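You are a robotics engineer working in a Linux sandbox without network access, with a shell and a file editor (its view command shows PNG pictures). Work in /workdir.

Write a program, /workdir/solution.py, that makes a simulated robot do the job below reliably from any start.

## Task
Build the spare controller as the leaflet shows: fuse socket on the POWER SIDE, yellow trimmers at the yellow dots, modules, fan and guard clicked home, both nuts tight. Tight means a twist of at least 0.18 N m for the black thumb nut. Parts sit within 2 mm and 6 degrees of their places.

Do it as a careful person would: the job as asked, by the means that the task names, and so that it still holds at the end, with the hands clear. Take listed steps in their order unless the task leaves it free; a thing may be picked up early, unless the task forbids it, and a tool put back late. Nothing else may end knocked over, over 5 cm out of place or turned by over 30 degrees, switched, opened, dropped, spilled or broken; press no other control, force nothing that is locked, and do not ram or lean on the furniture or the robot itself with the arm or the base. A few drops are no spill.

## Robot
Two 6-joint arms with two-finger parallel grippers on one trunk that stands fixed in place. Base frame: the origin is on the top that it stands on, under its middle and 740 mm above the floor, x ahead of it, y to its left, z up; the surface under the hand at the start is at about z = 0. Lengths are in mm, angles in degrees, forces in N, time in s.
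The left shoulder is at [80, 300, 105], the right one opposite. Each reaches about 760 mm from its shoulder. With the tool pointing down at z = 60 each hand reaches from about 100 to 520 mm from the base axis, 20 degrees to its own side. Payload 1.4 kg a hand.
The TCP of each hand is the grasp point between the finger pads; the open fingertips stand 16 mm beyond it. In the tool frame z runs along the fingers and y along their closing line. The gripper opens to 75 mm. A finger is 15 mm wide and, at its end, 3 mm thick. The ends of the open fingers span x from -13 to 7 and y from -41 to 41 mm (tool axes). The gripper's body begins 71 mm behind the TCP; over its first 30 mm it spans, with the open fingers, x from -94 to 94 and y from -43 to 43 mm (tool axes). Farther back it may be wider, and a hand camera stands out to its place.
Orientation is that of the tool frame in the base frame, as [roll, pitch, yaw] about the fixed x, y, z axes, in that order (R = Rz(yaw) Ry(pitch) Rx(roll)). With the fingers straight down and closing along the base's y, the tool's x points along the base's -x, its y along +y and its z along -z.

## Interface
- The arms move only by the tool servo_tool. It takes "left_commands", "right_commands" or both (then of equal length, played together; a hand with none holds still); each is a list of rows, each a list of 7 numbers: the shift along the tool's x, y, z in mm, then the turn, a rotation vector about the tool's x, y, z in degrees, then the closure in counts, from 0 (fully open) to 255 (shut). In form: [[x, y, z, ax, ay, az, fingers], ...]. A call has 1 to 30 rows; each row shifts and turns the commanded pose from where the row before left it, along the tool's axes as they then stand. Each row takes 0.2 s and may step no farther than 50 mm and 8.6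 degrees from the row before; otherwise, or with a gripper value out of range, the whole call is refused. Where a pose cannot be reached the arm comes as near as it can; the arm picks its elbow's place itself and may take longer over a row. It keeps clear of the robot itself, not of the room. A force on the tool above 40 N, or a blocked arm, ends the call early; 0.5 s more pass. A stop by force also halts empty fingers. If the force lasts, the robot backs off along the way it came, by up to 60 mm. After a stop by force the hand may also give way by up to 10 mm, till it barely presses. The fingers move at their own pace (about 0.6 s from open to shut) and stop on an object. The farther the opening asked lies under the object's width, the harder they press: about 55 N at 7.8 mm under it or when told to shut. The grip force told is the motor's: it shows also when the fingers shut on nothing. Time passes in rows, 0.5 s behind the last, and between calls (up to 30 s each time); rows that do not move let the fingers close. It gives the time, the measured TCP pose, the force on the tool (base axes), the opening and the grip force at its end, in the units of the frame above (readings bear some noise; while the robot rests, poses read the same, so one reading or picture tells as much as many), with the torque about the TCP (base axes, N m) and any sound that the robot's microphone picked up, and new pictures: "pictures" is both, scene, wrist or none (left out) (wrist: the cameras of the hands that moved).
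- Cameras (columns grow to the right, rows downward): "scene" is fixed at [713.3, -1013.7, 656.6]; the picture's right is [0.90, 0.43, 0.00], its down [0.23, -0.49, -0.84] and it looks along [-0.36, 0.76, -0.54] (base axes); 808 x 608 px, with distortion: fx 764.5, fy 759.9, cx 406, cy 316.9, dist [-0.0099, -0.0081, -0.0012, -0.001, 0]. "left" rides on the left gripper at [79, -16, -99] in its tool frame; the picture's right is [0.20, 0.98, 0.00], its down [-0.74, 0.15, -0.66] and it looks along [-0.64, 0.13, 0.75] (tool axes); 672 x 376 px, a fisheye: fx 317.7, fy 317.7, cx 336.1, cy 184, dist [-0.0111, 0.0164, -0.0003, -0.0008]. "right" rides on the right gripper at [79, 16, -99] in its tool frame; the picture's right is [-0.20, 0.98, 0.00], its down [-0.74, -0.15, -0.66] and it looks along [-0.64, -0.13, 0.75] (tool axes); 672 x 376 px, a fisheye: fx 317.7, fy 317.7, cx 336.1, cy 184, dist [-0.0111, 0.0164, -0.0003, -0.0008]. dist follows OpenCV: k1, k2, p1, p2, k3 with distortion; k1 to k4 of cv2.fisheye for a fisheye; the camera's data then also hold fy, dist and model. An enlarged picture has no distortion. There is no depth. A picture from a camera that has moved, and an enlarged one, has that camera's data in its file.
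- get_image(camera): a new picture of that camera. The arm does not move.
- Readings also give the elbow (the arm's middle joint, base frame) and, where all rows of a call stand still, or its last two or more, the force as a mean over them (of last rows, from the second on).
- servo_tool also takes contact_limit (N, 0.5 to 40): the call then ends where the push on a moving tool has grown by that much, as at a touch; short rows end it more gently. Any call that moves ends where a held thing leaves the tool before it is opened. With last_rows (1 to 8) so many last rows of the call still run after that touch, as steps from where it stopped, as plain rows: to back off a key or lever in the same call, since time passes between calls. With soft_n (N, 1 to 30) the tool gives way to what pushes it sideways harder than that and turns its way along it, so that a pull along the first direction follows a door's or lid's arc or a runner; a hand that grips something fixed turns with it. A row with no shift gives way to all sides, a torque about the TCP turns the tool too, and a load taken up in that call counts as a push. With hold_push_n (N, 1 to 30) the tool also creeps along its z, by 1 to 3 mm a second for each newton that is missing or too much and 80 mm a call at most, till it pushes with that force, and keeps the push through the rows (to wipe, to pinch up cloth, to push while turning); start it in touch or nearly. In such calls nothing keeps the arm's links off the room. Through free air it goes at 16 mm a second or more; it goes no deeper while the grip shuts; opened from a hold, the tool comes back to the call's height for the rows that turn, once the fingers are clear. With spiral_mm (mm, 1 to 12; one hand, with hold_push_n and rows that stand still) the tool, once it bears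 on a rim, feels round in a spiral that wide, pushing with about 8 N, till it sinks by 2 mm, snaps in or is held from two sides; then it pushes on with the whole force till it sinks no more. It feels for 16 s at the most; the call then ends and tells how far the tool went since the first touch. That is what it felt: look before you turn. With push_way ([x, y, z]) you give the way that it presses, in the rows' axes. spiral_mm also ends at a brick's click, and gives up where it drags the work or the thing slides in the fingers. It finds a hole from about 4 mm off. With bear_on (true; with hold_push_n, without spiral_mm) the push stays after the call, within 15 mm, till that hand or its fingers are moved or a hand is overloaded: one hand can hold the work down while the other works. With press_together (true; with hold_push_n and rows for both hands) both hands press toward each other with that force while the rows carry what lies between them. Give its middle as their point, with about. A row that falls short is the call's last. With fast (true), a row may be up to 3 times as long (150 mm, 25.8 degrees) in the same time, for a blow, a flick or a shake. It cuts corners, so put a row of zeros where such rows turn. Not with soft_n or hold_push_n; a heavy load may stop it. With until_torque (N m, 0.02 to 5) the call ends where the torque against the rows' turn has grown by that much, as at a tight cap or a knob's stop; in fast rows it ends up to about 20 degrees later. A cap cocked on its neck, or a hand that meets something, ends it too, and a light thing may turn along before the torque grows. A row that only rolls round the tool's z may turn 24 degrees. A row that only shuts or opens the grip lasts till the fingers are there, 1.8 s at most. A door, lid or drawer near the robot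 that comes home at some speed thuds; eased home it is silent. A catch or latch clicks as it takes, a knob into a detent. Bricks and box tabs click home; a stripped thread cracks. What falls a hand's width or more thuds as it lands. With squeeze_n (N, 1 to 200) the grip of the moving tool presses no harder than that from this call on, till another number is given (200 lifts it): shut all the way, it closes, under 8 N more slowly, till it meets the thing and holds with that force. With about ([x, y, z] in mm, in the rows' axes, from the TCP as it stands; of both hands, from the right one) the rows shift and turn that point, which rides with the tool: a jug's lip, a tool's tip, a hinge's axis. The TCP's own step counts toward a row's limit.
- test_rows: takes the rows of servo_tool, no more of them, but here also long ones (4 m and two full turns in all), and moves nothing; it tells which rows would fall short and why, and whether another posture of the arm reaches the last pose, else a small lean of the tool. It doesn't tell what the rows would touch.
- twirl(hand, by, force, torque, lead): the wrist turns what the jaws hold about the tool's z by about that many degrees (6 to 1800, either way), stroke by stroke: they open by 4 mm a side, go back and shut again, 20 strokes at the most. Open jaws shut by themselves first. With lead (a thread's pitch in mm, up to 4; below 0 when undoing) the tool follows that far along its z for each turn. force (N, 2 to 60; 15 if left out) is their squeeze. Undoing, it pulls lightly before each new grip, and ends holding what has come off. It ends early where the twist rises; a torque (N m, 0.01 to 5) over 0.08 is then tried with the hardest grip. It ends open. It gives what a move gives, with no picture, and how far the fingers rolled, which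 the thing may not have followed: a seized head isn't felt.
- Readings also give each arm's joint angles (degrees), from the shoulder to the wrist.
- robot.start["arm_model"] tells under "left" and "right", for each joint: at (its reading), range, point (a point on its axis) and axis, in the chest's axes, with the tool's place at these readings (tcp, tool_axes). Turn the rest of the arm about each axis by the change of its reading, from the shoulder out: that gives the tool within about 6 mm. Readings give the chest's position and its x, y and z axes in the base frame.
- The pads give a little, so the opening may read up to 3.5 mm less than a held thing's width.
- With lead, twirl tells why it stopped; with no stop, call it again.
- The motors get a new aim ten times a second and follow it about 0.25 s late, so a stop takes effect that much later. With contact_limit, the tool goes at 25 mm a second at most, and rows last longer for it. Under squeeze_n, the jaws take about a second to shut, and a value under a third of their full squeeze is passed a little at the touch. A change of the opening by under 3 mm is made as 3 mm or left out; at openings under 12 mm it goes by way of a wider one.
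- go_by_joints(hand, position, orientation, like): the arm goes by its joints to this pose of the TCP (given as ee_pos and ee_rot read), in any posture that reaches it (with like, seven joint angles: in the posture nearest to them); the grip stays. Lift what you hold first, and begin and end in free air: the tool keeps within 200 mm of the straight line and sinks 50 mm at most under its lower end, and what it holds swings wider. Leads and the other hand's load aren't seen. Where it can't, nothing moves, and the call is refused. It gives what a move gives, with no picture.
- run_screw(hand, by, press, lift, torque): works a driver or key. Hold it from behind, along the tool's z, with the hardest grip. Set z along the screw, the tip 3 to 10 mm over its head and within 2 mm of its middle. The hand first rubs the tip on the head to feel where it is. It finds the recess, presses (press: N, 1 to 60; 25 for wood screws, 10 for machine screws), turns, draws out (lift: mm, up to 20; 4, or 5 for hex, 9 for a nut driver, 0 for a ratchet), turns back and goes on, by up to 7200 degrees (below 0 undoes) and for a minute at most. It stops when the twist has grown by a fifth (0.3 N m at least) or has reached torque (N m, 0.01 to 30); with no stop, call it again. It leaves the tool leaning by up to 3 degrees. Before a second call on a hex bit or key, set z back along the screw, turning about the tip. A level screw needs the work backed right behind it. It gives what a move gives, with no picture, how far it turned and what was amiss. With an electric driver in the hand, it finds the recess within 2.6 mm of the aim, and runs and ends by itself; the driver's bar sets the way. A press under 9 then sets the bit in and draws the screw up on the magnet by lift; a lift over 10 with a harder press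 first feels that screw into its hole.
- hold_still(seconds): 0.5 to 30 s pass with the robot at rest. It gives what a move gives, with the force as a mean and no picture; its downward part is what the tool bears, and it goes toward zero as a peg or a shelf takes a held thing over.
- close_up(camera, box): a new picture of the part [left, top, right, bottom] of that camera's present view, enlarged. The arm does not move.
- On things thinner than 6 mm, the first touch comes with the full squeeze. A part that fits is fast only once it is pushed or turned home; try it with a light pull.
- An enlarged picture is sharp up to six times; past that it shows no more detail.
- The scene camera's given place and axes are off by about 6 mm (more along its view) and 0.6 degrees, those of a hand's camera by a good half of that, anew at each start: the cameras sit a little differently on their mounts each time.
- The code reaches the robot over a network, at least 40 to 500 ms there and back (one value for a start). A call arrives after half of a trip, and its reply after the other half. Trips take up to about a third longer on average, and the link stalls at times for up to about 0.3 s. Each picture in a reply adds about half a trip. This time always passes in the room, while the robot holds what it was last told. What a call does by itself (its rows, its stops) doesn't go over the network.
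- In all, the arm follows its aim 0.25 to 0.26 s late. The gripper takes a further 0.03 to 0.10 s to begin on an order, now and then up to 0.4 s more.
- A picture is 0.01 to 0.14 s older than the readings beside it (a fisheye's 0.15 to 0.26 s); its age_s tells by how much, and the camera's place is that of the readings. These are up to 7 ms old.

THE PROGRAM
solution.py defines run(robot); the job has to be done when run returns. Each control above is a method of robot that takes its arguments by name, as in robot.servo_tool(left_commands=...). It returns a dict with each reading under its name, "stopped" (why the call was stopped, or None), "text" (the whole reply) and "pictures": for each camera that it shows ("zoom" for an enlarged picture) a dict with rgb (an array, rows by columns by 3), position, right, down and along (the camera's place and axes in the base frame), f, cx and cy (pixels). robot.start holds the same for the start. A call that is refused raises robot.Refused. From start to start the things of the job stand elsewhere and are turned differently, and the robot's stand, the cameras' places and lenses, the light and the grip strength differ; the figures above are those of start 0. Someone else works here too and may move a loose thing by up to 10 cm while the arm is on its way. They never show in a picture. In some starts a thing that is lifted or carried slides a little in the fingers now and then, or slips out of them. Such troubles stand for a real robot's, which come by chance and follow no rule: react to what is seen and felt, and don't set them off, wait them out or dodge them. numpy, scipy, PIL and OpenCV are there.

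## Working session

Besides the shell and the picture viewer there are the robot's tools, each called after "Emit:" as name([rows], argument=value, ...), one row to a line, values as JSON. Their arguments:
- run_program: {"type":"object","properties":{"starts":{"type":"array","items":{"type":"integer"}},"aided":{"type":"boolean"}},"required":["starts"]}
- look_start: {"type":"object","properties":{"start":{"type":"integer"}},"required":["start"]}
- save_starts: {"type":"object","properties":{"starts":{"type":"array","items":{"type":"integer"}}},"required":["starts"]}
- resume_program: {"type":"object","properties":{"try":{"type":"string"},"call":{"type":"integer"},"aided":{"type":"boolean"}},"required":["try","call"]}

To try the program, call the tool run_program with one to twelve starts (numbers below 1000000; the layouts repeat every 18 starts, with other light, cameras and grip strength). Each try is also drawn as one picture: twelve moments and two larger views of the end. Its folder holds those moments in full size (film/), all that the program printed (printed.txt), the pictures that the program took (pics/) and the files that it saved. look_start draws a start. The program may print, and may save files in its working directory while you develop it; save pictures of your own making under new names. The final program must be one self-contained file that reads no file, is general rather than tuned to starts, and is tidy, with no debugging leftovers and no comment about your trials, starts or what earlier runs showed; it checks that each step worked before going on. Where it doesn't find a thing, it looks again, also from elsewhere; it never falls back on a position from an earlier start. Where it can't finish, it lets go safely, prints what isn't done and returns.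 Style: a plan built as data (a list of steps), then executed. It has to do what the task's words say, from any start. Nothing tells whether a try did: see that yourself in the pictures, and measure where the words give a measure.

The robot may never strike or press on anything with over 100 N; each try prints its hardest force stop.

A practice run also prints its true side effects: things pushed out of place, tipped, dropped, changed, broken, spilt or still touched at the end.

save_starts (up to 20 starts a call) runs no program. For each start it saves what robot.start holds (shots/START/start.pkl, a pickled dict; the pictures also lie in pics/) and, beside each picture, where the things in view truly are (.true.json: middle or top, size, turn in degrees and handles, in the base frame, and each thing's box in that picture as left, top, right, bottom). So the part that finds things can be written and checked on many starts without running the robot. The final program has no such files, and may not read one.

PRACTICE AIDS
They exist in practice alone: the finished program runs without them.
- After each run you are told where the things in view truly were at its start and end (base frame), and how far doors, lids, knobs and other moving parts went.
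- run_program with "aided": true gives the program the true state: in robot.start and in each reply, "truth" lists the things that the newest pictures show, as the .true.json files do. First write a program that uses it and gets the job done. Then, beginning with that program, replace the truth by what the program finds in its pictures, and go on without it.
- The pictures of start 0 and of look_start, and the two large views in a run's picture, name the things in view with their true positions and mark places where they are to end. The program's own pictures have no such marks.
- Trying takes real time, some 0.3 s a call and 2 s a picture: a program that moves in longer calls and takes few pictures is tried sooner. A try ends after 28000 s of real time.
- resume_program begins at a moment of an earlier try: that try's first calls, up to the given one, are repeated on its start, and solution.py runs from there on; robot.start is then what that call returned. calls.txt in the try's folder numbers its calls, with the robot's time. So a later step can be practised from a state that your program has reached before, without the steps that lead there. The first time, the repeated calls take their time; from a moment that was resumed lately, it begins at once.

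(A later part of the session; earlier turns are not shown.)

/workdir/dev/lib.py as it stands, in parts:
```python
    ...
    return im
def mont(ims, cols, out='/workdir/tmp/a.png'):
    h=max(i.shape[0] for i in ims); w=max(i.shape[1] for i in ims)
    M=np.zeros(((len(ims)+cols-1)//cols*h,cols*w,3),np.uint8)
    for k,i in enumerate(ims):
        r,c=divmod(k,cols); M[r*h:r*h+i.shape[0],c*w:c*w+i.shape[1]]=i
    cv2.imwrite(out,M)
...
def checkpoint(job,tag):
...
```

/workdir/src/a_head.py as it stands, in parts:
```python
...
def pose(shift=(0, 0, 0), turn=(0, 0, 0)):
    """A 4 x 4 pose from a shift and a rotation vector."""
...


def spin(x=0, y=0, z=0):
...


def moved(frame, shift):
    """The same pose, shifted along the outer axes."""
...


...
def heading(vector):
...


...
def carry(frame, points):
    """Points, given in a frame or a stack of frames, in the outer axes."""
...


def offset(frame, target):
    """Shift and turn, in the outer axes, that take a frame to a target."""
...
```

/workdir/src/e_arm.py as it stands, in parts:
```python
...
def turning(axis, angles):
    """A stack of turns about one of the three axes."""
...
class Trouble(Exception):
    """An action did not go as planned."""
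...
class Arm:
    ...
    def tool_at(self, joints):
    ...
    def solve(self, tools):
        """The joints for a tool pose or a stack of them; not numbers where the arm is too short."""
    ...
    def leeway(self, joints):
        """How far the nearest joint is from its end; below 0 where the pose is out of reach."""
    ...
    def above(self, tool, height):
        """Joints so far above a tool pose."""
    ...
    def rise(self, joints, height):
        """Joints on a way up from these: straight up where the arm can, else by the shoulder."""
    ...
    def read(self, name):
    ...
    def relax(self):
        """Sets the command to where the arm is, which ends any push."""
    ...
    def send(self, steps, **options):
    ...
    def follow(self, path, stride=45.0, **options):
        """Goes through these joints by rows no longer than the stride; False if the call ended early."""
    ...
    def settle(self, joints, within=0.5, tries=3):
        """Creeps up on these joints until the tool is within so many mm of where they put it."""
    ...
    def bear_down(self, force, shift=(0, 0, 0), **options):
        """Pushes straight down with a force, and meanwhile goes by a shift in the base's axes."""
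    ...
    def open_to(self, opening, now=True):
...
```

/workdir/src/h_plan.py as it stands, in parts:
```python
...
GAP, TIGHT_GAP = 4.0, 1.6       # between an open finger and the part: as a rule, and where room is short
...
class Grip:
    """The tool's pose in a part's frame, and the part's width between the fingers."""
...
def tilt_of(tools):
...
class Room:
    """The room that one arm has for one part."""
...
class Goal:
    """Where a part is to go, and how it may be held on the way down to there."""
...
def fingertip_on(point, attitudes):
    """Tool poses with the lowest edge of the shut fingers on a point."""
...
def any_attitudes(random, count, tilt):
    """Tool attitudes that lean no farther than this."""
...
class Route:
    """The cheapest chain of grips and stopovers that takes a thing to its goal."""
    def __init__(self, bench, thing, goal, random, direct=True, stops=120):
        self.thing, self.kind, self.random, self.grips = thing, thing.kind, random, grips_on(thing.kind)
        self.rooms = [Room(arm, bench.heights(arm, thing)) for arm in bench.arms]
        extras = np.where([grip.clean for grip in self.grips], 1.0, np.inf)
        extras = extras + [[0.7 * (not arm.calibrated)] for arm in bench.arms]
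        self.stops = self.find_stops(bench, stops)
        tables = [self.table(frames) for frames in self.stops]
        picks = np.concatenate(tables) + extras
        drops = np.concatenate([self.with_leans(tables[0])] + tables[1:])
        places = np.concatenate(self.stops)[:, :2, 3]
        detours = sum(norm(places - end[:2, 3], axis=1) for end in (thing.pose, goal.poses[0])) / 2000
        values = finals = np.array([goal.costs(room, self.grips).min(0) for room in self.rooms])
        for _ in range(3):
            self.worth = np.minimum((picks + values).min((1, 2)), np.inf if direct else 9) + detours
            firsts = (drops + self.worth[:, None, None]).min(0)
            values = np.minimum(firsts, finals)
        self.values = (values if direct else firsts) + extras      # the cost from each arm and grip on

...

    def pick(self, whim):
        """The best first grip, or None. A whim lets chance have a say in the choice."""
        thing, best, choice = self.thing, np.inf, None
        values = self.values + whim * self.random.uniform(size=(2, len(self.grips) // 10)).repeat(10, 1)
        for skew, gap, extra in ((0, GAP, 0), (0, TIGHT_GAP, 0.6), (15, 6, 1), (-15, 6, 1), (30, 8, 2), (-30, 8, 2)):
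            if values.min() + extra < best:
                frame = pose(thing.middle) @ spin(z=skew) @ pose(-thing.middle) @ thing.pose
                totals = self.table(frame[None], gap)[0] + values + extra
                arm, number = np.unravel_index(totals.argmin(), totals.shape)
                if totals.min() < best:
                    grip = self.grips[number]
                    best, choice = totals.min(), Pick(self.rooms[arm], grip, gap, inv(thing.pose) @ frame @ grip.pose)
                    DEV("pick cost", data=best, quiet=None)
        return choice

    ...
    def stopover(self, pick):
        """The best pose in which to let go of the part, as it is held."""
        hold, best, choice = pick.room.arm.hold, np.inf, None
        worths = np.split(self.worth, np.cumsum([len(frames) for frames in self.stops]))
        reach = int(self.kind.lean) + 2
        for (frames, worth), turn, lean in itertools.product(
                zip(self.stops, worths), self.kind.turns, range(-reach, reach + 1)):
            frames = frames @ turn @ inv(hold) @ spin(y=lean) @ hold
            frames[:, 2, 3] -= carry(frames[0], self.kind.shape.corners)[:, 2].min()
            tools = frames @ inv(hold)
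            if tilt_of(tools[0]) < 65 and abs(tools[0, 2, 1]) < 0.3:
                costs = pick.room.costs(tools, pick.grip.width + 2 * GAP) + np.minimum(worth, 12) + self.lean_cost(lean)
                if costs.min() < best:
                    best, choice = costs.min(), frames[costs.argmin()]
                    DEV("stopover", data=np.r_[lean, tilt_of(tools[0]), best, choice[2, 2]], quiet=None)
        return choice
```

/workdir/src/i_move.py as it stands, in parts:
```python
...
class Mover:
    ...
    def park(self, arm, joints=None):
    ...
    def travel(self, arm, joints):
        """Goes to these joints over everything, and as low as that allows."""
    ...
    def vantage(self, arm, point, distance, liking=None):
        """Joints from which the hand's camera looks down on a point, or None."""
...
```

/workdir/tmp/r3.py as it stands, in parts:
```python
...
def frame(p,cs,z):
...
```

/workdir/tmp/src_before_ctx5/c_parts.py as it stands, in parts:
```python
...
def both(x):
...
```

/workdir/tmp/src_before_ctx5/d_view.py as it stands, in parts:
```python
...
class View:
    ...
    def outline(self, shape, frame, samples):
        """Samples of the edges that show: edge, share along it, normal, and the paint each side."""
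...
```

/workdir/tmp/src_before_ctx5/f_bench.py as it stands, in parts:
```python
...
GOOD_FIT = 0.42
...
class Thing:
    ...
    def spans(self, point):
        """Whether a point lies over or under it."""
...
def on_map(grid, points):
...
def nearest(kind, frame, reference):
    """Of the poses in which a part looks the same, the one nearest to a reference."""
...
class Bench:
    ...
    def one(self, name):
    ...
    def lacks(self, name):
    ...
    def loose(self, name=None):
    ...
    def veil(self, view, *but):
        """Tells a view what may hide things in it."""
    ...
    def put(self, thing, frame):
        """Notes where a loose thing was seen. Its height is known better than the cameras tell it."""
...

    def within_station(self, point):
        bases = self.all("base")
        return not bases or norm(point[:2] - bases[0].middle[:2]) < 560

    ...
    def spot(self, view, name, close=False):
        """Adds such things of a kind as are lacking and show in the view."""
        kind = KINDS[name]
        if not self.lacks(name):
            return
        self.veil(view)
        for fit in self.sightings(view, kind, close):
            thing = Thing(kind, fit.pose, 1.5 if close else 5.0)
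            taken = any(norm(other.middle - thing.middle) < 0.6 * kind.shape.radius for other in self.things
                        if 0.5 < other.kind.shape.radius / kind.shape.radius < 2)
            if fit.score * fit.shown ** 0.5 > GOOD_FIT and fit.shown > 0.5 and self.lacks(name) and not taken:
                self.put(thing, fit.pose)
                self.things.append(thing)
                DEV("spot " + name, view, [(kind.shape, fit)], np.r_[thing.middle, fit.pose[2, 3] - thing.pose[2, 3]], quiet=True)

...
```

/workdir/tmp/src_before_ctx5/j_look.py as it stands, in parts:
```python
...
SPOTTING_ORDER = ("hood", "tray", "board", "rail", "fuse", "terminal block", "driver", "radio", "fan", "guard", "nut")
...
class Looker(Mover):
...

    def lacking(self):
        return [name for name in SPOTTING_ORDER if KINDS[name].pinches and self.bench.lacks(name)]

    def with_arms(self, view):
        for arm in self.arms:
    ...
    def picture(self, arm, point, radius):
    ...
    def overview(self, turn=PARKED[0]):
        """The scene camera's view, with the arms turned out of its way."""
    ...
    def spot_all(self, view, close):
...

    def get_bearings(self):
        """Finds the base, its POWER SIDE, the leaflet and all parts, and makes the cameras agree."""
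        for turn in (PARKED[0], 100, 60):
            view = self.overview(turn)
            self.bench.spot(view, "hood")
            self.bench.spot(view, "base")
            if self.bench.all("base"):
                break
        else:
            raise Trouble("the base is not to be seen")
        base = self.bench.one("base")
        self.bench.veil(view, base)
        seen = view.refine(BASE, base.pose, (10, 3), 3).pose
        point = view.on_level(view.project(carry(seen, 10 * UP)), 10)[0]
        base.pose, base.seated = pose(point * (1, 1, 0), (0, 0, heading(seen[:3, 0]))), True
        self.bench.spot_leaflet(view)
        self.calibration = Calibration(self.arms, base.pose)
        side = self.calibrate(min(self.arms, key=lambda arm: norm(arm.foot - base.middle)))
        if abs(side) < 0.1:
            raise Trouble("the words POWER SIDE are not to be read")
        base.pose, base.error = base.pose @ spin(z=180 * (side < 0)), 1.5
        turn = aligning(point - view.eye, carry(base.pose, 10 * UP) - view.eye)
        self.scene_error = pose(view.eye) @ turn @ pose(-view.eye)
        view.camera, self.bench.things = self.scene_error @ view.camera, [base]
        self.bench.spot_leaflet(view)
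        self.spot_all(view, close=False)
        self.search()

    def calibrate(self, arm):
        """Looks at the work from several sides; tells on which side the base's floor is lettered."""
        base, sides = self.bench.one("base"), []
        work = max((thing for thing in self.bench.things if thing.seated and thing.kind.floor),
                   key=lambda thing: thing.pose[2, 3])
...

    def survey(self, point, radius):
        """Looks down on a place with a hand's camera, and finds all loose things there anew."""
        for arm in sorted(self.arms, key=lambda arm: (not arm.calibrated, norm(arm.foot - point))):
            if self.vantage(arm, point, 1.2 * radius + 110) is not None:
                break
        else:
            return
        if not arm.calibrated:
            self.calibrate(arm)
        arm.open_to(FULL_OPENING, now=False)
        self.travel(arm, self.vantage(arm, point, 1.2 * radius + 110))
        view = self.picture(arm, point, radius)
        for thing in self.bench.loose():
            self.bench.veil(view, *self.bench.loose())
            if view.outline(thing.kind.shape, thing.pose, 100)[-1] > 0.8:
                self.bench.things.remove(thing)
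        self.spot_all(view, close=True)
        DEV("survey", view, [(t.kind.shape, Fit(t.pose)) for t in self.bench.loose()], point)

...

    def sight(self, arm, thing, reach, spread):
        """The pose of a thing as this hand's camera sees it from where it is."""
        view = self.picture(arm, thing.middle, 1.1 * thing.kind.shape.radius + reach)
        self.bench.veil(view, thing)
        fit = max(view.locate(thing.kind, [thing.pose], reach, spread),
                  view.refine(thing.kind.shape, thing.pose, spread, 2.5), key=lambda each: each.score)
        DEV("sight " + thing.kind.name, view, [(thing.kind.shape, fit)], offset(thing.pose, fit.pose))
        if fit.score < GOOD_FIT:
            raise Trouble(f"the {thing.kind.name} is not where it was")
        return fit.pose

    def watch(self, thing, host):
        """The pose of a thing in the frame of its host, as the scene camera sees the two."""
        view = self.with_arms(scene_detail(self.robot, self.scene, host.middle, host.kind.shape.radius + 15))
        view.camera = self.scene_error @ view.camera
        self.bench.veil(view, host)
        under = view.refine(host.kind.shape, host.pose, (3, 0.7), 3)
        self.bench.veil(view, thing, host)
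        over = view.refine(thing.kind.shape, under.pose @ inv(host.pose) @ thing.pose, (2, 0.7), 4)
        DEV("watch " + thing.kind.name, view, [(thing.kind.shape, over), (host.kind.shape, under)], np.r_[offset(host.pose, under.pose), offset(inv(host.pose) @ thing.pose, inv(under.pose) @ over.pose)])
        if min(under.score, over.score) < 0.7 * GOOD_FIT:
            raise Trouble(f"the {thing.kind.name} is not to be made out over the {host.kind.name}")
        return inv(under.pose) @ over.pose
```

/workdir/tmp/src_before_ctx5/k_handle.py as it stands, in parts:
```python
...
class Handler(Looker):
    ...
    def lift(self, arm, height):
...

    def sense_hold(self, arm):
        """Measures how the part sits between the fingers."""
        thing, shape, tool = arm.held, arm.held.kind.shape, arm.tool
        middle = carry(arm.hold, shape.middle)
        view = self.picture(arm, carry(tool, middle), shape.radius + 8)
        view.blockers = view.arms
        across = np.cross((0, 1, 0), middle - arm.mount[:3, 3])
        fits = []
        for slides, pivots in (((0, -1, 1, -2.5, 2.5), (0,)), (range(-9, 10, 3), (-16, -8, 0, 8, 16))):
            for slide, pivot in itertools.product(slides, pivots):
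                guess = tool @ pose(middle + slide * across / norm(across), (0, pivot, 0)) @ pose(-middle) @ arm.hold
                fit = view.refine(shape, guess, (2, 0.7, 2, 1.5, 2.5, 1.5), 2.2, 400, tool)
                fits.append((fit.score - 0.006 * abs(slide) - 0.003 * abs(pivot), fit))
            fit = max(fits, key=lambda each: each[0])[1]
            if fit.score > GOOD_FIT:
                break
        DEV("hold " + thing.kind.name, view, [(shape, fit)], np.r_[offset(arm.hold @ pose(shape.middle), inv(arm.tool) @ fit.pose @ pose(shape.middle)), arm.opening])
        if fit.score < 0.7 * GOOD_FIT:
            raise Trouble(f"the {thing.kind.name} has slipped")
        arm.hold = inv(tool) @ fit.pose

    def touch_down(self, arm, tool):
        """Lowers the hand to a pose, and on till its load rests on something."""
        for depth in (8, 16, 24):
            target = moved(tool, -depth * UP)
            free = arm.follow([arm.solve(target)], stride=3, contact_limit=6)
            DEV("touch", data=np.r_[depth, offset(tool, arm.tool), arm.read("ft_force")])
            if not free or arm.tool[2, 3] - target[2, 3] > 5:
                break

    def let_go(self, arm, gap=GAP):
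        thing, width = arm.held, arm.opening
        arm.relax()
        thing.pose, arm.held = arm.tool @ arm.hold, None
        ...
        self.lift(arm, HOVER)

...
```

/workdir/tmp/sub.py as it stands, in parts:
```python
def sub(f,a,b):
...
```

```bash
cd /workdir; cat runs/026_start11/log.txt | grep -v -E ' lag ' | cut -c1-300 | head -40; echo; sed -n 1,30p runs/027_start11/log.txt | cut -c1-400; echo; sed -n 1,30p runs/028_start11/log.txt | cut -c1-300; grep -h -i -E "spiral|first touch" runs/*/replies.txt | grep -v '^---' | cut -c1-400 | sort | uniq | head -20
```

```text
578 hold hood 0.91x0.82/0.73 [ 0.1  0.   0.1 -0.1  0.1  0.1 56.1]

576 lag  [ 0.29 -0.99  0.51 -0.55 -0.33  0.2 ]
578 hold hood 0.91x0.82/0.73 [-0.   0.   0.2 -0.1  0.1  0.1 56.1]
579 watch hood 0.73x1.00/0.43 0.85x0.94/0.44 [-0.33 -0.64  0.35 -0.12 -0.07  0.1  -1.41 -0.24  0.92 -0.65  0.15 -0.03]
579 REL 62  [-0.2  3.3 63.5  0.9 -0.2 -0.3  0.2 -0.3 -1. ]
581 watch hood 0.83x1.00/0.42 0.82x0.95/0.44 [-0.44 -0.61  0.67 -0.07 -0.06  0.1  -0.62 -0.51  0.85 -0.75  0.13 -0.07]
581 REL 30  [-1.4  1.2 29.2  0.5 -0.1 -0.1  0.1  0.1 -0.2]
586 at 4 0 12  [ 3.32  0.21 19.64 -0.36  0.54 -0.06  0.    0.1   5.6 ]
587 watch hood 0.79x1.00/0.41 0.85x0.87/0.44 [-0.45 -0.59  0.65 -0.12 -0.05  0.1  -1.51  0.23  0.96 -0.65  0.3  -0.2 ]
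587 REL contact  [ 4.19 -0.65 19.75 -0.46  0.37 -0.19  0.    0.1   5.6 ]
593 at 0 2 12  [-0.89  0.02 15.73 -0.47  0.42  0.15  0.2  -0.4  -1.  ]
594 at 0 2 2  [ 0.16  2.99  2.65  0.13 -0.18 -0.13  0.4  -0.1   0.6 ]
595 at 0 2 -6  [-0.8   3.42  1.24  0.03  0.12 -0.11  2.   -2.8   8.4 ]
596 watch hood 0.59x0.99/0.47 0.78x0.93/0.28 [-0.52  0.46  0.97  0.09 -0.15  0.17 -1.39 -2.71 -0.45 -0.11  0.07 -0.07]
596 REL contact  [-0.1   5.26 -0.08 -0.62  0.18 -0.11  2.   -2.8   8.4 ]
602 at 1.6 0 12  [ 1.45  0.35 14.19  0.03  0.24 -0.    1.3  -1.3   0.2 ]
603 at 1.6 0 2  [ 1.41  1.2   4.03  0.13 -0.06 -0.12  0.3  -0.1   3.2 ]
604 at 1.6 0 -6  [ 1.31  0.62  3.4   0.03  0.04 -0.11 -0.3  -1.4   9.  ]
605 watch hood 0.51x1.00/0.40 0.80x0.92/0.33 [-0.41  0.51  0.73 -0.02 -0.32  0.14 -0.37  1.22  0.99 -0.43  0.07 -0.02]
605 REL contact  [ 1.   -1.45  3.54 -0.29  0.1  -0.06 -0.3  -1.4   9.  ]
610 at 0 0 12  [ 0.29  1.91 14.82  0.03  0.02  0.09 -0.7  -0.4   0.1 ]
611 at 0 0 2  [ 0.93  1.43  1.34  0.23 -0.17 -0.13  0.5  -0.3   0.7 ]
612 at 0 0 -6  [ 0.52  0.74  1.03  0.23 -0.06 -0.13 -0.1  -0.6   5.8 ]
613 watch hood 0.52x1.00/0.41 0.79x0.95/0.30 [-0.54  0.45  1.03  0.12 -0.13  0.18 -0.13  0.59  0.81 -0.27  0.02 -0.06]
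613 REL contact  [-0.03 -0.73  0.99 -0.25  0.04 -0.12 -0.1  -0.6   5.8 ]
617 watch hood 0.60x0.98/0.55 0.79x0.94/0.33 [-0.56  0.45  1.06  0.04 -0.17  0.15 -0.04  0.44  1.36 -0.3   0.1  -0.05]
617 CHECKPOINT hood done  [wall 45 cpu 2] 
622 lag  [ 0.06 -0.12  0.46  0.13 -0.38  0.35]
624 spot fan 0.88x0.94/1.00 [ 425.7 -114.5    9.6   -4.1]
624 survey  [ 423.7 -115.     9.7]
624 route fan right  [   1.1    4.    50.     8.9  425.7 -114.5    9.6]

676 lag  [-0.4  -1.11  1.28 -0.72 -0.21 -0.26]
678 hold guard 0.96x0.88/0.96 [-0.3  0.3 -0.5 -0.2 -0.1 -0.  54.8]
679 sight hood 0.94x0.99/0.33 [-0.52 -0.39 -0.25  0.53  0.25  0.09]
679 line up  [-0.2 -2.  22.1  0.6  0.   0. ]
681 hold guard 0.98x0.84/0.96 [-0.1  0.1 -0.1  0.1  0.1  0.  54.8]
682 sight hood 0.94x0.99/0.37 [-0.55 -0.89 -0.39  0.49  0.11  0.02]
682 line up  [ 0.97 -0.3   9.29  0.28  0.05  0.01]
684 before  [ 0.09  0.21  9.03 -0.03 -0.15 -0.06]
685 enter  [-0.29  0.48  0.05  0.08  0.03  0.11  0.4   0.3   3.4 ]
686 pushed  [-0.42 -0.43 -0.93 -0.8   0.55  0.2  12.   -0.1   1.1   9.9 ]
690 sight guard 0.97x0.99/1.00 [ 0.03 -0.59 -0.28 -1.09  1.02 -0.22]
691 sight hood 0.96x0.99/0.33 [-0.36 -0.91 -0.88  0.26  0.24  0.09]
691 rel  [-1.1  0.4 50.   0.2  0.1 -0.1]
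697 touch  [-0.36  0.62  1.14  0.41 -0.24  0.16  1.3   2.6   4.6 ]
698 push 18  [-0.2   1.35 -0.78  2.37 -1.68  0.02 -0.8   0.3  13.6 ]
699    >  servo_tool heard: snap
699 push 24  [-0.4   1.02 -3.11  3.33 -2.79 -0.15 -2.4  -2.5  20.  ]
702 sight guard 0.95x0.99/1.00 [-1.28  0.86 -0.98 -1.04  1.04 -0.32]
703 sight hood 0.96x0.99/0.34 [-1.87 -0.13 -0.55  0.47  0.31  0.17]
703 CHECK guard  [ 0.26  0.27 -0.23  0.21 -0.2  -0.31]
703 CHECKPOINT guard done  [wall 127 cpu 4] 
708 lag  [-0.    1.31 -0.94  0.33  0.67 -0.  ]
710 spot nut 0.65x0.92/1.00 [445.2  19.2   7.4   2.9]
710 survey  [442.8  15.5   7.4]
710 route nut left  [  1.2   4.   24.8   0.1 445.2  19.2   7.4]
711 lag  [-0.08  0.56  0.06  0.19 -0.25  0.48]
713 sight nut 0.72x0.79/1.00 [-0.57  0.59  1.25  0.51  0.33 -0.06]
715 at grip  [ 0.1  -0.57  3.55 -0.11 -0.04  0.04  0.71  0.01]
717 shut  [23.9 24.8  0.4 -0.8  2.1 -0.1 -0.3 -0.1]
719 hold nut 0.62x0.76/0.93 [-0.6 -0.7 -0.4 -0.1 -0.1  0.1 23.9]
the left tool went since the first touch: [-0.3, 0.3, -39.3]
the left tool went since the first touch: [-0.6, 0.6, -0.3]
the left tool went since the first touch: [-1.6, 4.5, -15.5]
the left tool went since the first touch: [-3.7, 2.8, -16.2]
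the left tool went since the first touch: [0.6, 0.2, 0.1]
the left tool went since the first touch: [2.2, 1.7, -14.1]
```

```bash
cd /workdir; ls -la src | head -20; grep -h -B1 -A3 "went since the first touch" runs/*/replies.txt | grep -v -E '^(time_s|left_|right_|chest)' | cut -c1-300 | head -30; grep -h -i -E "sank|held from|rim|felt" runs/*/replies.txt | cut -c1-300 | sort | uniq -c | sort -rn | head
```

```text
total 124
drwxr-xr-x 2 agent agent  4096 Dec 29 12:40 .
drwxr-xr-x 9 agent agent  4096 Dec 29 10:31 ..
-rw-r--r-- 1 agent agent  2261 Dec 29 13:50 a_head.py
-rw-r--r-- 1 agent agent  6911 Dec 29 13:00 b_shape.py
-rw-r--r-- 1 agent agent  7799 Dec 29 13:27 c_parts.py
-rw-r--r-- 1 agent agent 20153 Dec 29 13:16 d_view.py
-rw-r--r-- 1 agent agent 12763 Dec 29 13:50 e_arm.py
-rw-r--r-- 1 agent agent  8377 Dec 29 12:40 f_bench.py
-rw-r--r-- 1 agent agent  1514 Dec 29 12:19 g_calibration.py
-rw-r--r-- 1 agent agent 12224 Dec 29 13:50 h_plan.py
-rw-r--r-- 1 agent agent  3854 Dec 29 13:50 i_move.py
-rw-r--r-- 1 agent agent  9306 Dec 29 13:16 j_look.py
-rw-r--r-- 1 agent agent  3931 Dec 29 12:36 k_handle.py
-rw-r--r-- 1 agent agent  5205 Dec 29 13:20 l_fit.py
-rw-r--r-- 1 agent agent  3229 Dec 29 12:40 m_job.py
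left joints allow a turn about the tool's z of: [170.0, -70.0]
the left tool went since the first touch: [-0.6, 0.6, -0.3]
--
left joints allow a turn about the tool's z of: [170.0, -70.0]
the left tool went since the first touch: [-0.3, 0.3, -39.3]
stopped in row 3 (left hand): it sank and bears again, or is held from two sides; the commanded pose is now the measured one
--
left joints allow a turn about the tool's z of: [170.0, -70.0]
the left tool went since the first touch: [-1.6, 4.5, -15.5]
stopped in row 3 (left hand): it sank and bears again, or is held from two sides; the commanded pose is now the measured one
--
left joints allow a turn about the tool's z of: [170.0, -70.0]
the left tool went since the first touch: [0.6, 0.2, 0.1]
--- 76 go_by_joints {'hand': 'left', 'position': [289.4, 46.9, 69.4], 'orientation': [-179.1, 0.0, -179.7], 'like': [42.4, 22.5, 0.0, 90.2, 66.7, 89.3, 42.8]}
--
left joints allow a turn about the tool's z of: [170.0, -70.0]
the left tool went since the first touch: [-3.7, 2.8, -16.2]
stopped in row 3 (left hand): it sank and bears again, or is held from two sides; the commanded pose is now the measured one
--
left joints allow a turn about the tool's z of: [170.0, -70.0]
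the left tool went since the first touch: [2.2, 1.7, -14.1]
stopped in row 3 (left hand): it sank and bears again, or is held from two sides; the commanded pose is now the measured one
      4 stopped in row 3 (left hand): it sank and bears again, or is held from two sides; the commanded pose is now the measured one
```

```bash
cd /workdir; cat > /tmp/edit1.py <<'EOF'
import sys; sys.path.insert(0,'/workdir/tmp')
from sub import sub
sub('f_bench.py','''    def within_station(self, point):''','''    def taken(self, thing):
        """Whether a thing of about this size is known in its place already."""
        radius = thing.kind.shape.radius
        return any(norm(other.middle - thing.middle) < (0.9 if other.kind is thing.kind else 0.6) * radius
                   for other in self.things if 0.5 < other.kind.shape.radius / radius < 2)

    def within_station(self, point):''')
sub('f_bench.py','''            taken = any(norm(other.middle - thing.middle) < 0.6 * kind.shape.radius for other in self.things
                        if 0.5 < other.kind.shape.radius / kind.shape.radius < 2)
            if fit.score * fit.shown ** 0.5 > GOOD_FIT and fit.shown > 0.5 and self.lacks(name) and not taken:
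                self.put(thing, fit.pose)
''','''            self.put(thing, fit.pose)
            if fit.score * fit.shown ** 0.5 > GOOD_FIT and fit.shown > 0.5 and self.lacks(name) and not self.taken(thing):
''')
sub('j_look.py','''    def lacking(self):
        return [name for name in SPOTTING_ORDER if KINDS[name].pinches and self.bench.lacks(name)]

''','')
sub('j_look.py','''        """Finds the base, its POWER SIDE, the leaflet and all parts, and makes the cameras agree."""
        for turn in (PARKED[0], 100, 60):
''','''        """Finds the base, its POWER SIDE, the leaflet and the parts, and makes the cameras agree."""
        self.bench.things, self.scene_error = [], np.eye(4)
        for turn in (PARKED[0], 100, 60):
''')
sub('j_look.py','''        self.spot_all(view, close=False)
        self.search()

    def calibrate''','''        self.spot_all(view, close=False)
        self.survey(base.middle, 115)
        for name in ("hood", "board"):
            if self.bench.lacks(name):
                self.search(name)

    def calibrate''')
s=open('/workdir/src/j_look.py').read()
a=s.index('    def survey(self'); b=s.index('    def sight(self')
s=s[:a]+'''    def face(self, point, distance):
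        """Brings a hand's camera over a point; gives that arm, or None if neither gets there."""
        for arm in sorted(self.arms, key=lambda arm: (not arm.calibrated, norm(arm.foot - point))):
            joints = self.vantage(arm, point, distance)
            if joints is not None:
                if not arm.calibrated:
                    self.calibrate(arm)
                arm.open_to(FULL_OPENING, now=False)
                self.travel(arm, joints)
                return arm
        return None

    def survey(self, point, radius):
        """Looks down on a place with a hand's camera, and finds all loose things there anew."""
        arm, bench = self.face(point, 1.2 * radius + 110), self.bench
        if arm is None:
            return
        view = self.picture(arm, point, radius)
        bench.veil(view, *bench.loose())
        shown = [thing for thing in bench.loose() if view.outline(thing.kind.shape, thing.pose, 100)[-1] > 0.8]
        bench.things = [thing for thing in bench.things if thing not in shown]
        self.spot_all(view, close=True)
        for thing in shown:
            if bench.lacks(thing.kind.name) and not bench.taken(thing) and not on_map(bench.bare, thing.middle):
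                thing.error = max(thing.error, 5.0)
                bench.things.append(thing)
        DEV("survey", view, [(t.kind.shape, Fit(t.pose)) for t in self.bench.loose()], point)

    def search(self, name):
        """Looks for a loose part: from afar, then with the hands' cameras wherever the bench is not bare."""
        bench, base = self.bench, self.bench.one("base")
        self.spot_all(self.overview(), close=False)
        doubt = cv2.blur(np.float32(~bench.bare & (bench.heights(self.arms[0]) < 10)), (151, 151))
        grid = carry(base.pose, [(x, y, 0) for x in range(-480, 481, 160) for y in range(-320, 321, 160)])
        grid = [point for point in grid if on_map(doubt, point) > 0]
        for point in sorted(grid, key=lambda point: norm(point - base.middle) / 1000 - min(on_map(doubt, point), 0.2)):
            if bench.loose(name):
                break
            self.survey(point, 135)
        if not bench.loose(name):
            raise Trouble(f"the {name} is nowhere to be found")

    def find(self, name, point):
        """The loose part of a kind that is nearest to a point, as a close look shows it."""
        bench = self.bench
        for _ in range(5):
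            if not bench.loose(name):
                self.search(name)
            thing = min(bench.loose(name), key=lambda each: norm(each.middle - point))
            point, thing.error = thing.middle, max(thing.error, 5.0)
            self.survey(point, thing.kind.shape.radius + 65)
            found = [each for each in bench.loose(name) if norm(each.middle - point) < 40 and each.error < 2]
            if found:
                return min(found, key=lambda each: norm(each.middle - point))
            bench.things = [each for each in bench.things if each is not thing]
            self.survey(point, 150)
        raise Trouble(f"the {name} is not to be made out")

'''+s[b:]
open('/workdir/src/j_look.py','w').write(s)

sub('h_plan.py','''        """The best pose in which to let go of the part, as it is held."""
        hold, best, choice = pick.room.arm.hold, np.inf, None
''','''        """The best pose in which to let go of the part as it is held; for want of any, where it came from."""
        hold, best, choice = pick.room.arm.hold, np.inf, self.origin
''')
sub('h_plan.py','''        self.rooms = [Room(arm, bench.heights(arm, thing)) for arm in bench.arms]
''','''        self.origin, self.rooms = thing.pose, [Room(arm, bench.heights(arm, thing)) for arm in bench.arms]
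''')

s=open('/workdir/src/k_handle.py').read()
a=s.index('    def pick(self'); b=s.index('    def sense_hold')
s=s[:a]+'''    def reach_for(self, arm, thing, approach, opening):
        """Hovers over a thing; gives the joints that approach it as it is seen from there, or None."""
        if not arm.calibrated:
            self.calibrate(arm)
        arm.open_to(opening, now=False)
        self.travel(arm, arm.above(thing.pose @ approach, HOVER))
        seen = self.sight(arm, thing, 20, (10, 10, 6, 2, 2, 4))
        joints = arm.solve(seen @ approach)
        if arm.leeway(joints) < 0 or norm((seen - thing.pose)[:2, 3]) > 14:
            self.bench.put(thing, seen)
            return None
        return joints

    def pick(self, thing, pick):
        """Takes a thing up; False if it turns out to lie too far from where it was thought to."""
        arm, width = pick.room.arm, pick.grip.width
        joints = self.reach_for(arm, thing, pick.approach, width + 2 * pick.gap + 6)
        if joints is None:
            return False
        arm.open_to(width + 2 * pick.gap, now=False)
        path = arm.rise(joints, HOVER)
        self.go(arm, path[:1:-1], stride=12)
        arm.settle(path[2], 0.8)
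        self.go(arm, path[1::-1], stride=5)
        DEV("at grip", data=np.r_[offset(arm.tool, arm.tool_at(joints)), tilt_of(arm.tool), arm.tool[2, 0]])
        arm.settle(joints, 1.0, 1)
        arm.open_to(0)
        DEV("shut", data=np.r_[arm.opening, width, offset(arm.tool, arm.tool_at(joints))])
        if not -4.5 < arm.opening - width < 2:
            raise Trouble(f"the fingers missed the {thing.kind.name}")
        miss = offset(np.eye(4), inv(arm.tool) @ arm.tool_at(joints)) * (1, 0, 1, 0, 1, 0)
        arm.held, arm.hold = thing, pose(miss[:3], miss[3:]) @ inv(pick.grip.pose)
        self.lift(arm, HOVER)
        self.sense_hold(arm)
        return True

    def touch(self, arm, tool):
        """Sets the shut fingers on what lies under them at this pose."""
        arm.open_to(0)
        path = arm.rise(arm.solve(tool), HOVER)
        self.go(arm, path[:0:-1], stride=12)
        arm.settle(path[1], 0.8)
        self.touch_down(arm, tool)

    def drag(self, thing, drag):
        """Draws a thing along the bench under a fingertip."""
        arm = drag.arm
        joints = self.reach_for(arm, thing, drag.approach, 40)
        if joints is not None:
            self.touch(arm, arm.tool_at(joints))
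            start = arm.tool
            arm.bear_down(4, drag.shift)
            DEV("dragged", data=np.r_[offset(start, arm.tool), drag.shift, arm.read("ft_force")])
            thing.pose = moved(thing.pose, (arm.tool - start)[:3, 3] * (1, 1, 0))
            self.lift(arm, HOVER)

'''+s[b:]
s=s.replace('''        thing, shape, tool = arm.held, arm.held.kind.shape, arm.tool
''','''        thing, shape, tool = arm.held, arm.held.kind.shape, arm.tool
        if arm.opening < 2:
            raise Trouble(f"the {thing.kind.name} has slipped out")
''')
s=s.replace('''        """Lowers the hand to a pose, and on till its load rests on something."""''','''        """Lowers the hand to a pose, and on till it or its load rests on something."""''')
a=s.index('    def let_go(self')
s=s[:a]+'''    def let_go(self, arm):
        thing, width = arm.held, arm.opening
        arm.relax()
        thing.pose, arm.held = arm.tool @ arm.hold, None
        arm.open_to(max(width + 2 * GAP + 1, 13))
        self.lift(arm, HOVER)

    def set_down(self, arm, frame):
        thing = arm.held
        DEV("set down", data=frame[:3, 3])
        self.travel(arm, arm.above(frame @ inv(arm.hold), 22))
        with suppress(Trouble):
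            self.sense_hold(arm)
        tool = frame @ inv(arm.hold)
        self.touch_down(arm, tool if arm.leeway(arm.solve(tool)) > 0 else moved(arm.tool, -22 * UP))
        self.let_go(arm)
        self.bench.put(thing, thing.pose)
        thing.error = 4.0
'''
open('/workdir/src/k_handle.py','w').write(s)
EOF
python3 /tmp/edit1.py
cat > src/l_fit.py <<'EOF'


# ---------------------------------------------------------------- fitting

STUD_SHOULDER = 51.6        # from this height down, the studs fill the holes of board and hood
NUT_TORQUE, THREAD_PITCH, WINDING_STEP = 0.42, 0.85, 7.5
NUT_GRIP = pose(5 * UP) @ spin(x=180) @ pose(-FINGER_TIP)


@dataclass
class Step:
    """One part to be fitted."""
    title: str
    part: str
    host: str               # what it goes on
    seat: tuple             # its place in the host's frame
    fasten: str             # how it goes home: it rests, clicks or screws
    mouth: float            # how far above its place it first meets what guides it
    headroom: float         # how far above its place it clears everything
    tilt: float = 6         # how far the hand may lean
    watched: bool = False   # whether it hides its host from the hand's camera


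def module(title, part, socket):
    return Step(title, part, "board", (*socket, BOARD_TOP), "click", SOCKET_TOP - BOARD_TOP, 30)


PLAN = [
    Step("board", "board", "base", (0, 0, POST_TOP), "rest", STUD_SHOULDER - POST_TOP, 70, tilt=25),
    *[module(f"driver {number}", "driver", socket) for number, socket in enumerate(DRIVER_SOCKETS, 1)],
    module("radio", "radio", RADIO_SOCKET),
    module("terminal block", "terminal block", TERMINAL_SOCKET),
    module("fuse", "fuse", FUSE_SOCKET),
    Step("hood", "hood", "base", (0, 0, RIM), "rest", STUD_SHOULDER - RIM - HOOD_TOP + 3, 62, tilt=25, watched=True),
    Step("fan", "fan", "hood", (0, 0, HOOD_TOP), "click", 9.7, 22, tilt=10),
    Step("guard", "guard", "hood", (0, 0, HOOD_TOP + 14.5), "click", 6, 22, tilt=10),
    *[Step(f"nut {number}", "nut", "hood", (x, 0, HOOD_TOP), "screw", STUD_TOP - RIM - HOOD_TOP, 30, tilt=1)
      for number, x in enumerate(both(STUD_X), 1)],
]


class Misfit(Trouble):
    """A part lies on its seat in a way that only taking it off again can mend."""


class Fitter(Handler):
    """Puts a held part on its seat, and fastens it."""

    def seat(self, step):
        return self.bench.one(step.host).pose @ pose(step.seat)

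    def goal(self, step):
        return Goal([self.seat(step) @ turn for turn in KINDS[step.part].turns], step.headroom, step.tilt)

    def over(self, arm, seat, height):
        """The joints that hold the part at a height over its seat."""
        return arm.solve(seat @ pose(height * UP) @ inv(arm.hold))

    def height(self, arm, seat):
        return (inv(seat) @ arm.tool @ arm.hold)[2, 3]

    def lower(self, arm, seat, start, end):
        heights = np.linspace(start, end, 1 + int(np.ceil(abs(start - end) / 4)))
        self.go(arm, [self.over(arm, seat, height) for height in heights], stride=6)

    def look_again(self, arm, step, seat):
        """Measures the hold, and gives the seat as it is seen from where the hand is."""
        host = self.bench.one(step.host)
        self.sense_hold(arm)
        if step.watched:
            seen = arm.tool @ arm.hold @ inv(self.watch(arm.held, host, arm.tool @ arm.hold))
            seen = pose(seen[:3, 3], (0, 0, heading(seen[:3, 0])))
        else:
            seen = self.sight(arm, host, 6, (2, 0.7))
        seat = nearest(KINDS[step.part], seen @ pose(step.seat), seat)
        DEV("line up", data=offset(np.eye(4), inv(seat) @ arm.tool @ arm.hold))
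        return seat

    def enter(self, arm, step, seat):
        """Takes the part into its mouth, and gives its seat."""
        self.travel(arm, self.over(arm, seat, step.headroom))
        seat, catch = self.look_again(arm, step, seat), step.mouth
        self.lower(arm, seat, step.headroom, catch + 4)
        for attempt in range(5):
            seat = self.look_again(arm, step, seat)
            catch = max(catch, self.height(arm, seat) - 8)
            self.lower(arm, seat, catch + 4, catch + 2.5)
            arm.settle(self.over(arm, seat, catch + 2.5), 0.7)
            DEV("before", data=offset(np.eye(4), inv(seat) @ arm.tool @ arm.hold))
            self.lower(arm, seat, catch, step.mouth - 6.5)
            DEV("enter", data=np.r_[offset(np.eye(4), inv(seat) @ arm.tool @ arm.hold), arm.read("ft_force")])
            inside = step.mouth - min(3, step.mouth / 2)
            if step.watched or attempt % 2 and self.height(arm, seat) > inside:
                arm.bear_down(8, spiral_mm=4)
                DEV("spiral", data=np.r_[offset(np.eye(4), inv(seat) @ arm.tool @ arm.hold), arm.read("ft_force")])
                arm.relax()
            if self.height(arm, seat) < inside or self.robot.clicked:
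                return seat
            catch = max(self.height(arm, seat), step.mouth)
            self.lower(arm, seat, catch + 7, catch + 4)
        raise Trouble(f"the {step.part} does not go in")

    def offer(self, arm, step, seat):
        """Takes the held part down onto its seat as far as it goes, and lets go of it."""
        self.robot.clicked = False
        seat = self.enter(arm, step, seat)
        if step.fasten == "click":
            for force in (18, 24):
                if not self.robot.clicked:
                    arm.bear_down(force)
                    DEV("pushed", data=np.r_[offset(np.eye(4), inv(seat) @ arm.tool @ arm.hold), force, arm.read("ft_force")])
        else:
            height = self.height(arm, seat)
            self.lower(arm, seat, height, min(height, 5))
            self.touch_down(arm, seat @ inv(arm.hold))
        arm.relax()
        thing = arm.held
        found = inv(seat) @ arm.tool @ arm.hold
        self.let_go(arm)
        thing.pose = nearest(thing.kind, self.seat(step), seat) @ pose(max(found[2, 3], 0) * UP)

    def check(self, arm, step, thing, rise):
        """Makes sure by a look that a part is over its place and no higher than this; gives it as seen."""
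        host = self.bench.one(step.host)
        if step.watched:
            seen, host_seen = host.pose @ self.watch(thing, host, thing.pose), host.pose
        else:
            seen, host_seen = self.sight(arm, thing, 5, (2, 2, 3, 2, 2, 3)), self.sight(arm, host, 6, (2, 0.7))
        miss = offset(np.eye(4), inv(nearest(thing.kind, host_seen @ pose(step.seat), seen)) @ seen)
        DEV("CHECK " + step.title, data=miss)
        if norm(miss[:2]) > 3.5 or miss[2] > rise or norm(miss[3:5]) > 6:
            raise Misfit(f"the {step.part} does not sit in its place")
        return seen

    def rest(self, arm, step, thing):
        self.check(arm, step, thing, 2.5)

    def click(self, arm, step, thing):
        """Presses on the part with the shut fingers, unless it has been heard to click already."""
        if self.robot.clicked:
            return
        seen = self.check(arm, step, thing, step.mouth + 1)
        top = carry(seen, thing.kind.shape.corners[:, 2].max() * UP)
        tools = fingertip_on(top, any_attitudes(self.random, 2000, 15))
        costs = Room(arm, self.bench.heights(arm, thing)).costs(tools, 0) + 0.02 * tilt_of(tools)
        tool = tools[np.argmin(costs + norm(np.nan_to_num(arm.solve(tools)) - arm.joints, axis=1) / 200)]
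        self.touch(arm, tool)
        for force in (18, 24, 30):
            if not self.robot.clicked:
                arm.bear_down(force)
                DEV("poked", data=np.r_[offset(tool, arm.tool), force, arm.read("ft_force")])
        if not self.robot.clicked:
            arm.send([np.r_[-3 * UP @ arm.tool[:3, :3], 0, 0, 0]] * 8)
            DEV("rammed", data=np.r_[offset(tool, arm.tool), force, arm.read("ft_force")])
        arm.relax()
        self.lift(arm, HOVER)
        if not self.robot.clicked:
            raise Misfit(f"the {step.part} does not click home")

    def longest_stroke(self, arm, nut):
        """Tool poses that turn a nut clockwise, from a pair of its flats on, as far as this arm can."""
        level = pose(nut.pose[:3, 3], (0, 0, heading(nut.pose[:3, 0])))
        tools = level @ turning(2, -np.arange(0, 540, WINDING_STEP)) @ NUT_GRIP
        able = np.isfinite(Room(arm, self.bench.heights(arm, nut)).costs(tools, 38))
        able &= arm.leeway(arm.solve(tools)) > 7
        strokes = [tools[first:first + np.argmin(np.r_[able[first:first + 31], False])]
                   for first in range(0, 48, round(45 / WINDING_STEP))]
        return max(strokes, key=len)

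    def stroke(self, arm, nut):
        """Takes a new grip on a nut and turns it; tells whether it has come tight."""
        tools = self.longest_stroke(arm, nut)
        arm.open_to(38)
        back = heading((inv(tools[0]) @ arm.tool)[:3, 0]) % 360
        if norm((arm.tool - tools[0])[:3, 3]) < 12 and back < 260:
            self.go(arm, list(arm.solve(tools[0] @ turning(2, np.r_[np.arange(back, 0, -WINDING_STEP), 0]))))
        else:
            self.travel(arm, arm.above(tools[0], 20))
        seen = nearest(nut.kind, self.sight(arm, nut, 6, (2, 2, 2, 1, 1, 8)), nut.pose)
        change = pose(seen[:3, 3], (0, 0, heading(seen[:3, 0]))) @ inv(tools[0] @ inv(NUT_GRIP))
        tools = nearest(nut.kind, change @ tools[0] @ inv(NUT_GRIP), tools[0] @ inv(NUT_GRIP)) @ NUT_GRIP @ inv(tools[0]) @ tools
        self.go(arm, [arm.solve(tools[0])], stride=6)
        arm.settle(arm.solve(tools[0]), 1.0, 2)
        arm.open_to(0)
        if abs(arm.opening - 24.5) > 3:
            raise Trouble("the fingers missed the nut")
        path = [joints for joints in arm.solve(moved(tools[1:], -3 * UP)) if arm.leeway(joints) > 0]
        arm.follow(path, until_torque=0.6 * NUT_TORQUE)
        DEV("stroke", data=np.r_[len(path), arm.read("moment")[2] * 100, arm.read("ft_force"), arm.joints[5], arm.opening, seen[:3, 3]])
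        for joints in path:
            if joints[5] > arm.joints[5] + 3 and arm.read("moment")[2] < NUT_TORQUE:
                self.go(arm, [joints])
                DEV("notch", data=np.r_[arm.read("moment")[2] * 100, arm.read("ft_force"), arm.joints[5], arm.opening])
        turned = heading((inv(tools[0]) @ arm.tool)[:3, 0]) % 360
        nut.pose = seen @ pose(-THREAD_PITCH * turned / 360 * UP, (0, 0, -turned))
        return arm.read("moment")[2] >= NUT_TORQUE

    def screw(self, arm, step, nut):
        """Winds a nut down until it is tight on its seat."""
        self.check(arm, step, nut, step.mouth - 2)
        arm = max(self.arms, key=lambda each: len(self.longest_stroke(each, nut)) + 12 * (each is arm))
        if not arm.calibrated:
            self.calibrate(arm)
        tight = any(self.stroke(arm, nut) for _ in range(36))
        arm.relax()
        arm.open_to(38)
        self.lift(arm, 25)
        if not tight:
            raise Misfit("the nut does not come tight")
        self.check(arm, step, nut, 3.5)
EOF
cat > src/m_job.py <<'EOF'


# ---------------------------------------------------------------- the job

ATTEMPTS = 7


class Job(Fitter):
    """Works through the plan, and starts a step afresh when something goes wrong in it."""

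    def __init__(self, robot):
        super().__init__(robot)
        self.troubles = 0
        self.journey = None     # the route and the pick of the part that was taken last
        self.offered = None     # the arm and the part, from when that is let go on its seat until it is fast

    def take(self, thing, goal, direct):
        """Does the first stage of a thing's way to the goal; gives the arm if that then holds it."""
        route = Route(self.bench, thing, goal, self.random, direct)
        for _ in range(3):
            pick = route.pick(whim=0.4 * self.troubles)
            if pick is None:
                drag = route.drag()
                if drag is None:
                    raise Trouble(f"the {thing.kind.name} cannot be taken hold of")
                DEV("drag " + thing.kind.name + " " + drag.arm.name, data=np.r_[drag.shift, tilt_of(thing.pose @ drag.approach), thing.middle])
                return self.drag(thing, drag)
            DEV("route " + thing.kind.name + " " + pick.room.arm.name, data=np.r_[LAST[0], pick.gap, pick.grip.width, tilt_of(thing.pose @ pick.approach), thing.middle])
            self.journey = route, pick
            if self.pick(thing, pick):
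                return pick.room.arm
        raise Trouble(f"the {thing.kind.name} does not lie where it seems to")

    def put_aside(self, arm):
        route, pick = self.journey
        self.set_down(arm, route.stopover(pick))

    def fetch(self, step):
        """Gets a part for this step into a hand, held so that it can be fitted; gives arm and seat."""
        goal, point = self.goal(step), self.seat(step)[:3, 3]
        for _ in range(7):
            thing = self.find(step.part, point)
            arm = self.take(thing, goal, direct=True)
            if arm:
                pick = self.journey[1]
                costs = goal.costs(pick.room, [Grip(inv(arm.hold), pick.grip.width)], give=1.5)[:, 0]
                if costs.min() < np.inf:
                    return arm, goal.poses[costs.argmin()]
                self.put_aside(arm)
            point = thing.middle
        raise Trouble(f"the {step.part} cannot be brought into a fit hold")

    def clear_way(self, step):
        """Takes out whatever else lies in or on the work."""
        base = self.bench.one("base")
        for _ in range(12):
            strays = [thing for thing in self.bench.loose() if base.spans(thing.middle) and thing.kind.name != step.part]
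            if not strays:
                return
            thing = self.find(strays[0].kind.name, strays[0].middle)
            later = next(each for each in PLAN if each.part == thing.kind.name)
            seat = base.pose @ pose((*later.seat[:2], 30))
            goal = Goal([seat @ turn for turn in thing.kind.turns], later.headroom, later.tilt)
            if base.spans(thing.middle) and (arm := self.take(thing, goal, direct=False)):
                self.put_aside(arm)
        raise Trouble("the work cannot be cleared")

    def fit(self, step):
        if self.offered is None:
            self.clear_way(step)
            arm, seat = self.fetch(step)
            checkpoint(self, step.title + " held")
            thing = arm.held
            self.offer(arm, step, seat)
            self.offered = arm, thing
            checkpoint(self, step.title + " offered")
        else:
            arm, thing = self.offered
            arm.open_to(FULL_OPENING, now=False)
            joints = self.vantage(arm, thing.middle, 170)
            self.travel(arm, arm.rise(arm.joints, 30)[-1] if joints is None else joints)
        getattr(self, step.fasten)(arm, step, thing)
        thing.pose, thing.seated, thing.error = nearest(thing.kind, self.seat(step), thing.pose), True, 1.0
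        self.offered = None
        checkpoint(self, step.title + " done")

    def recover(self):
        """Empties the hands and takes them clear."""
        for arm in self.arms:
            thing = arm.held
            if arm.tool[2, 3] > 250 and not thing:
                continue
            arm.command = None
            arm.send([np.zeros(6)])
            if thing and arm.opening > 2:
                self.lift(arm, 25)
                self.put_aside(arm)
                continue
            if thing:
                thing.pose, arm.held = arm.tool @ arm.hold, None
                thing.pose, thing.error = moved(thing.pose, -thing.foot * UP), 20.0
            arm.open_to(max(arm.opening + 2 * GAP, 13))
            self.lift(arm, HOVER)

    def persist(self, title, action, *arguments):
        """Tries an action until it works; False if it never does."""
        for self.troubles in range(ATTEMPTS):
            try:
                if self.troubles:
                    self.recover()
                action(*arguments)
                return True
            except Exception as trouble:
                print(f"{title}: {trouble}")
                DEV("TROUBLE " + title, data=trouble_text(trouble))
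                if isinstance(trouble, Misfit) or self.troubles == ATTEMPTS - 3:
                    self.offered = None
        return False

    def withdraw(self):
        with suppress(Exception):
            self.recover()
        for arm in self.arms:
            if arm.held:
                self.touch_down(arm, moved(arm.tool, -(arm.tool @ arm.hold)[2, 3] * UP))
                self.let_go(arm)
            self.park(arm)

    def work(self, plan):
        """Does the steps in their order; gives those that are not done."""
        if not self.persist("getting bearings", self.get_bearings):
            return plan
        checkpoint(self, "bearings")
        for number, step in enumerate(plan):
            if not self.persist(step.title, self.fit, step):
                return plan[number:]
        return []


def run(robot):
    job = Job(robot)
    left = job.work(PLAN)
    with suppress(Trouble):
        job.withdraw()
    print("Not done: " + ", ".join(step.title for step in left) if left else "The controller is built.")
EOF
python3 - <<'EOF'
import sys; sys.path.insert(0,'/workdir/tmp')
from sub import sub
sub('j_look.py','''    def watch(self, thing, host):
        """The pose of a thing in the frame of its host, as the scene camera sees the two."""''','''    def watch(self, thing, host, guess):
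        """The pose of a thing in the frame of its host, as the scene camera sees the two."""''')
sub('j_look.py','under.pose @ inv(host.pose) @ thing.pose, (2, 0.7), 4)','under.pose @ inv(host.pose) @ guess, (2, 0.7), 4)')
EOF
```

```text
(no output)
```

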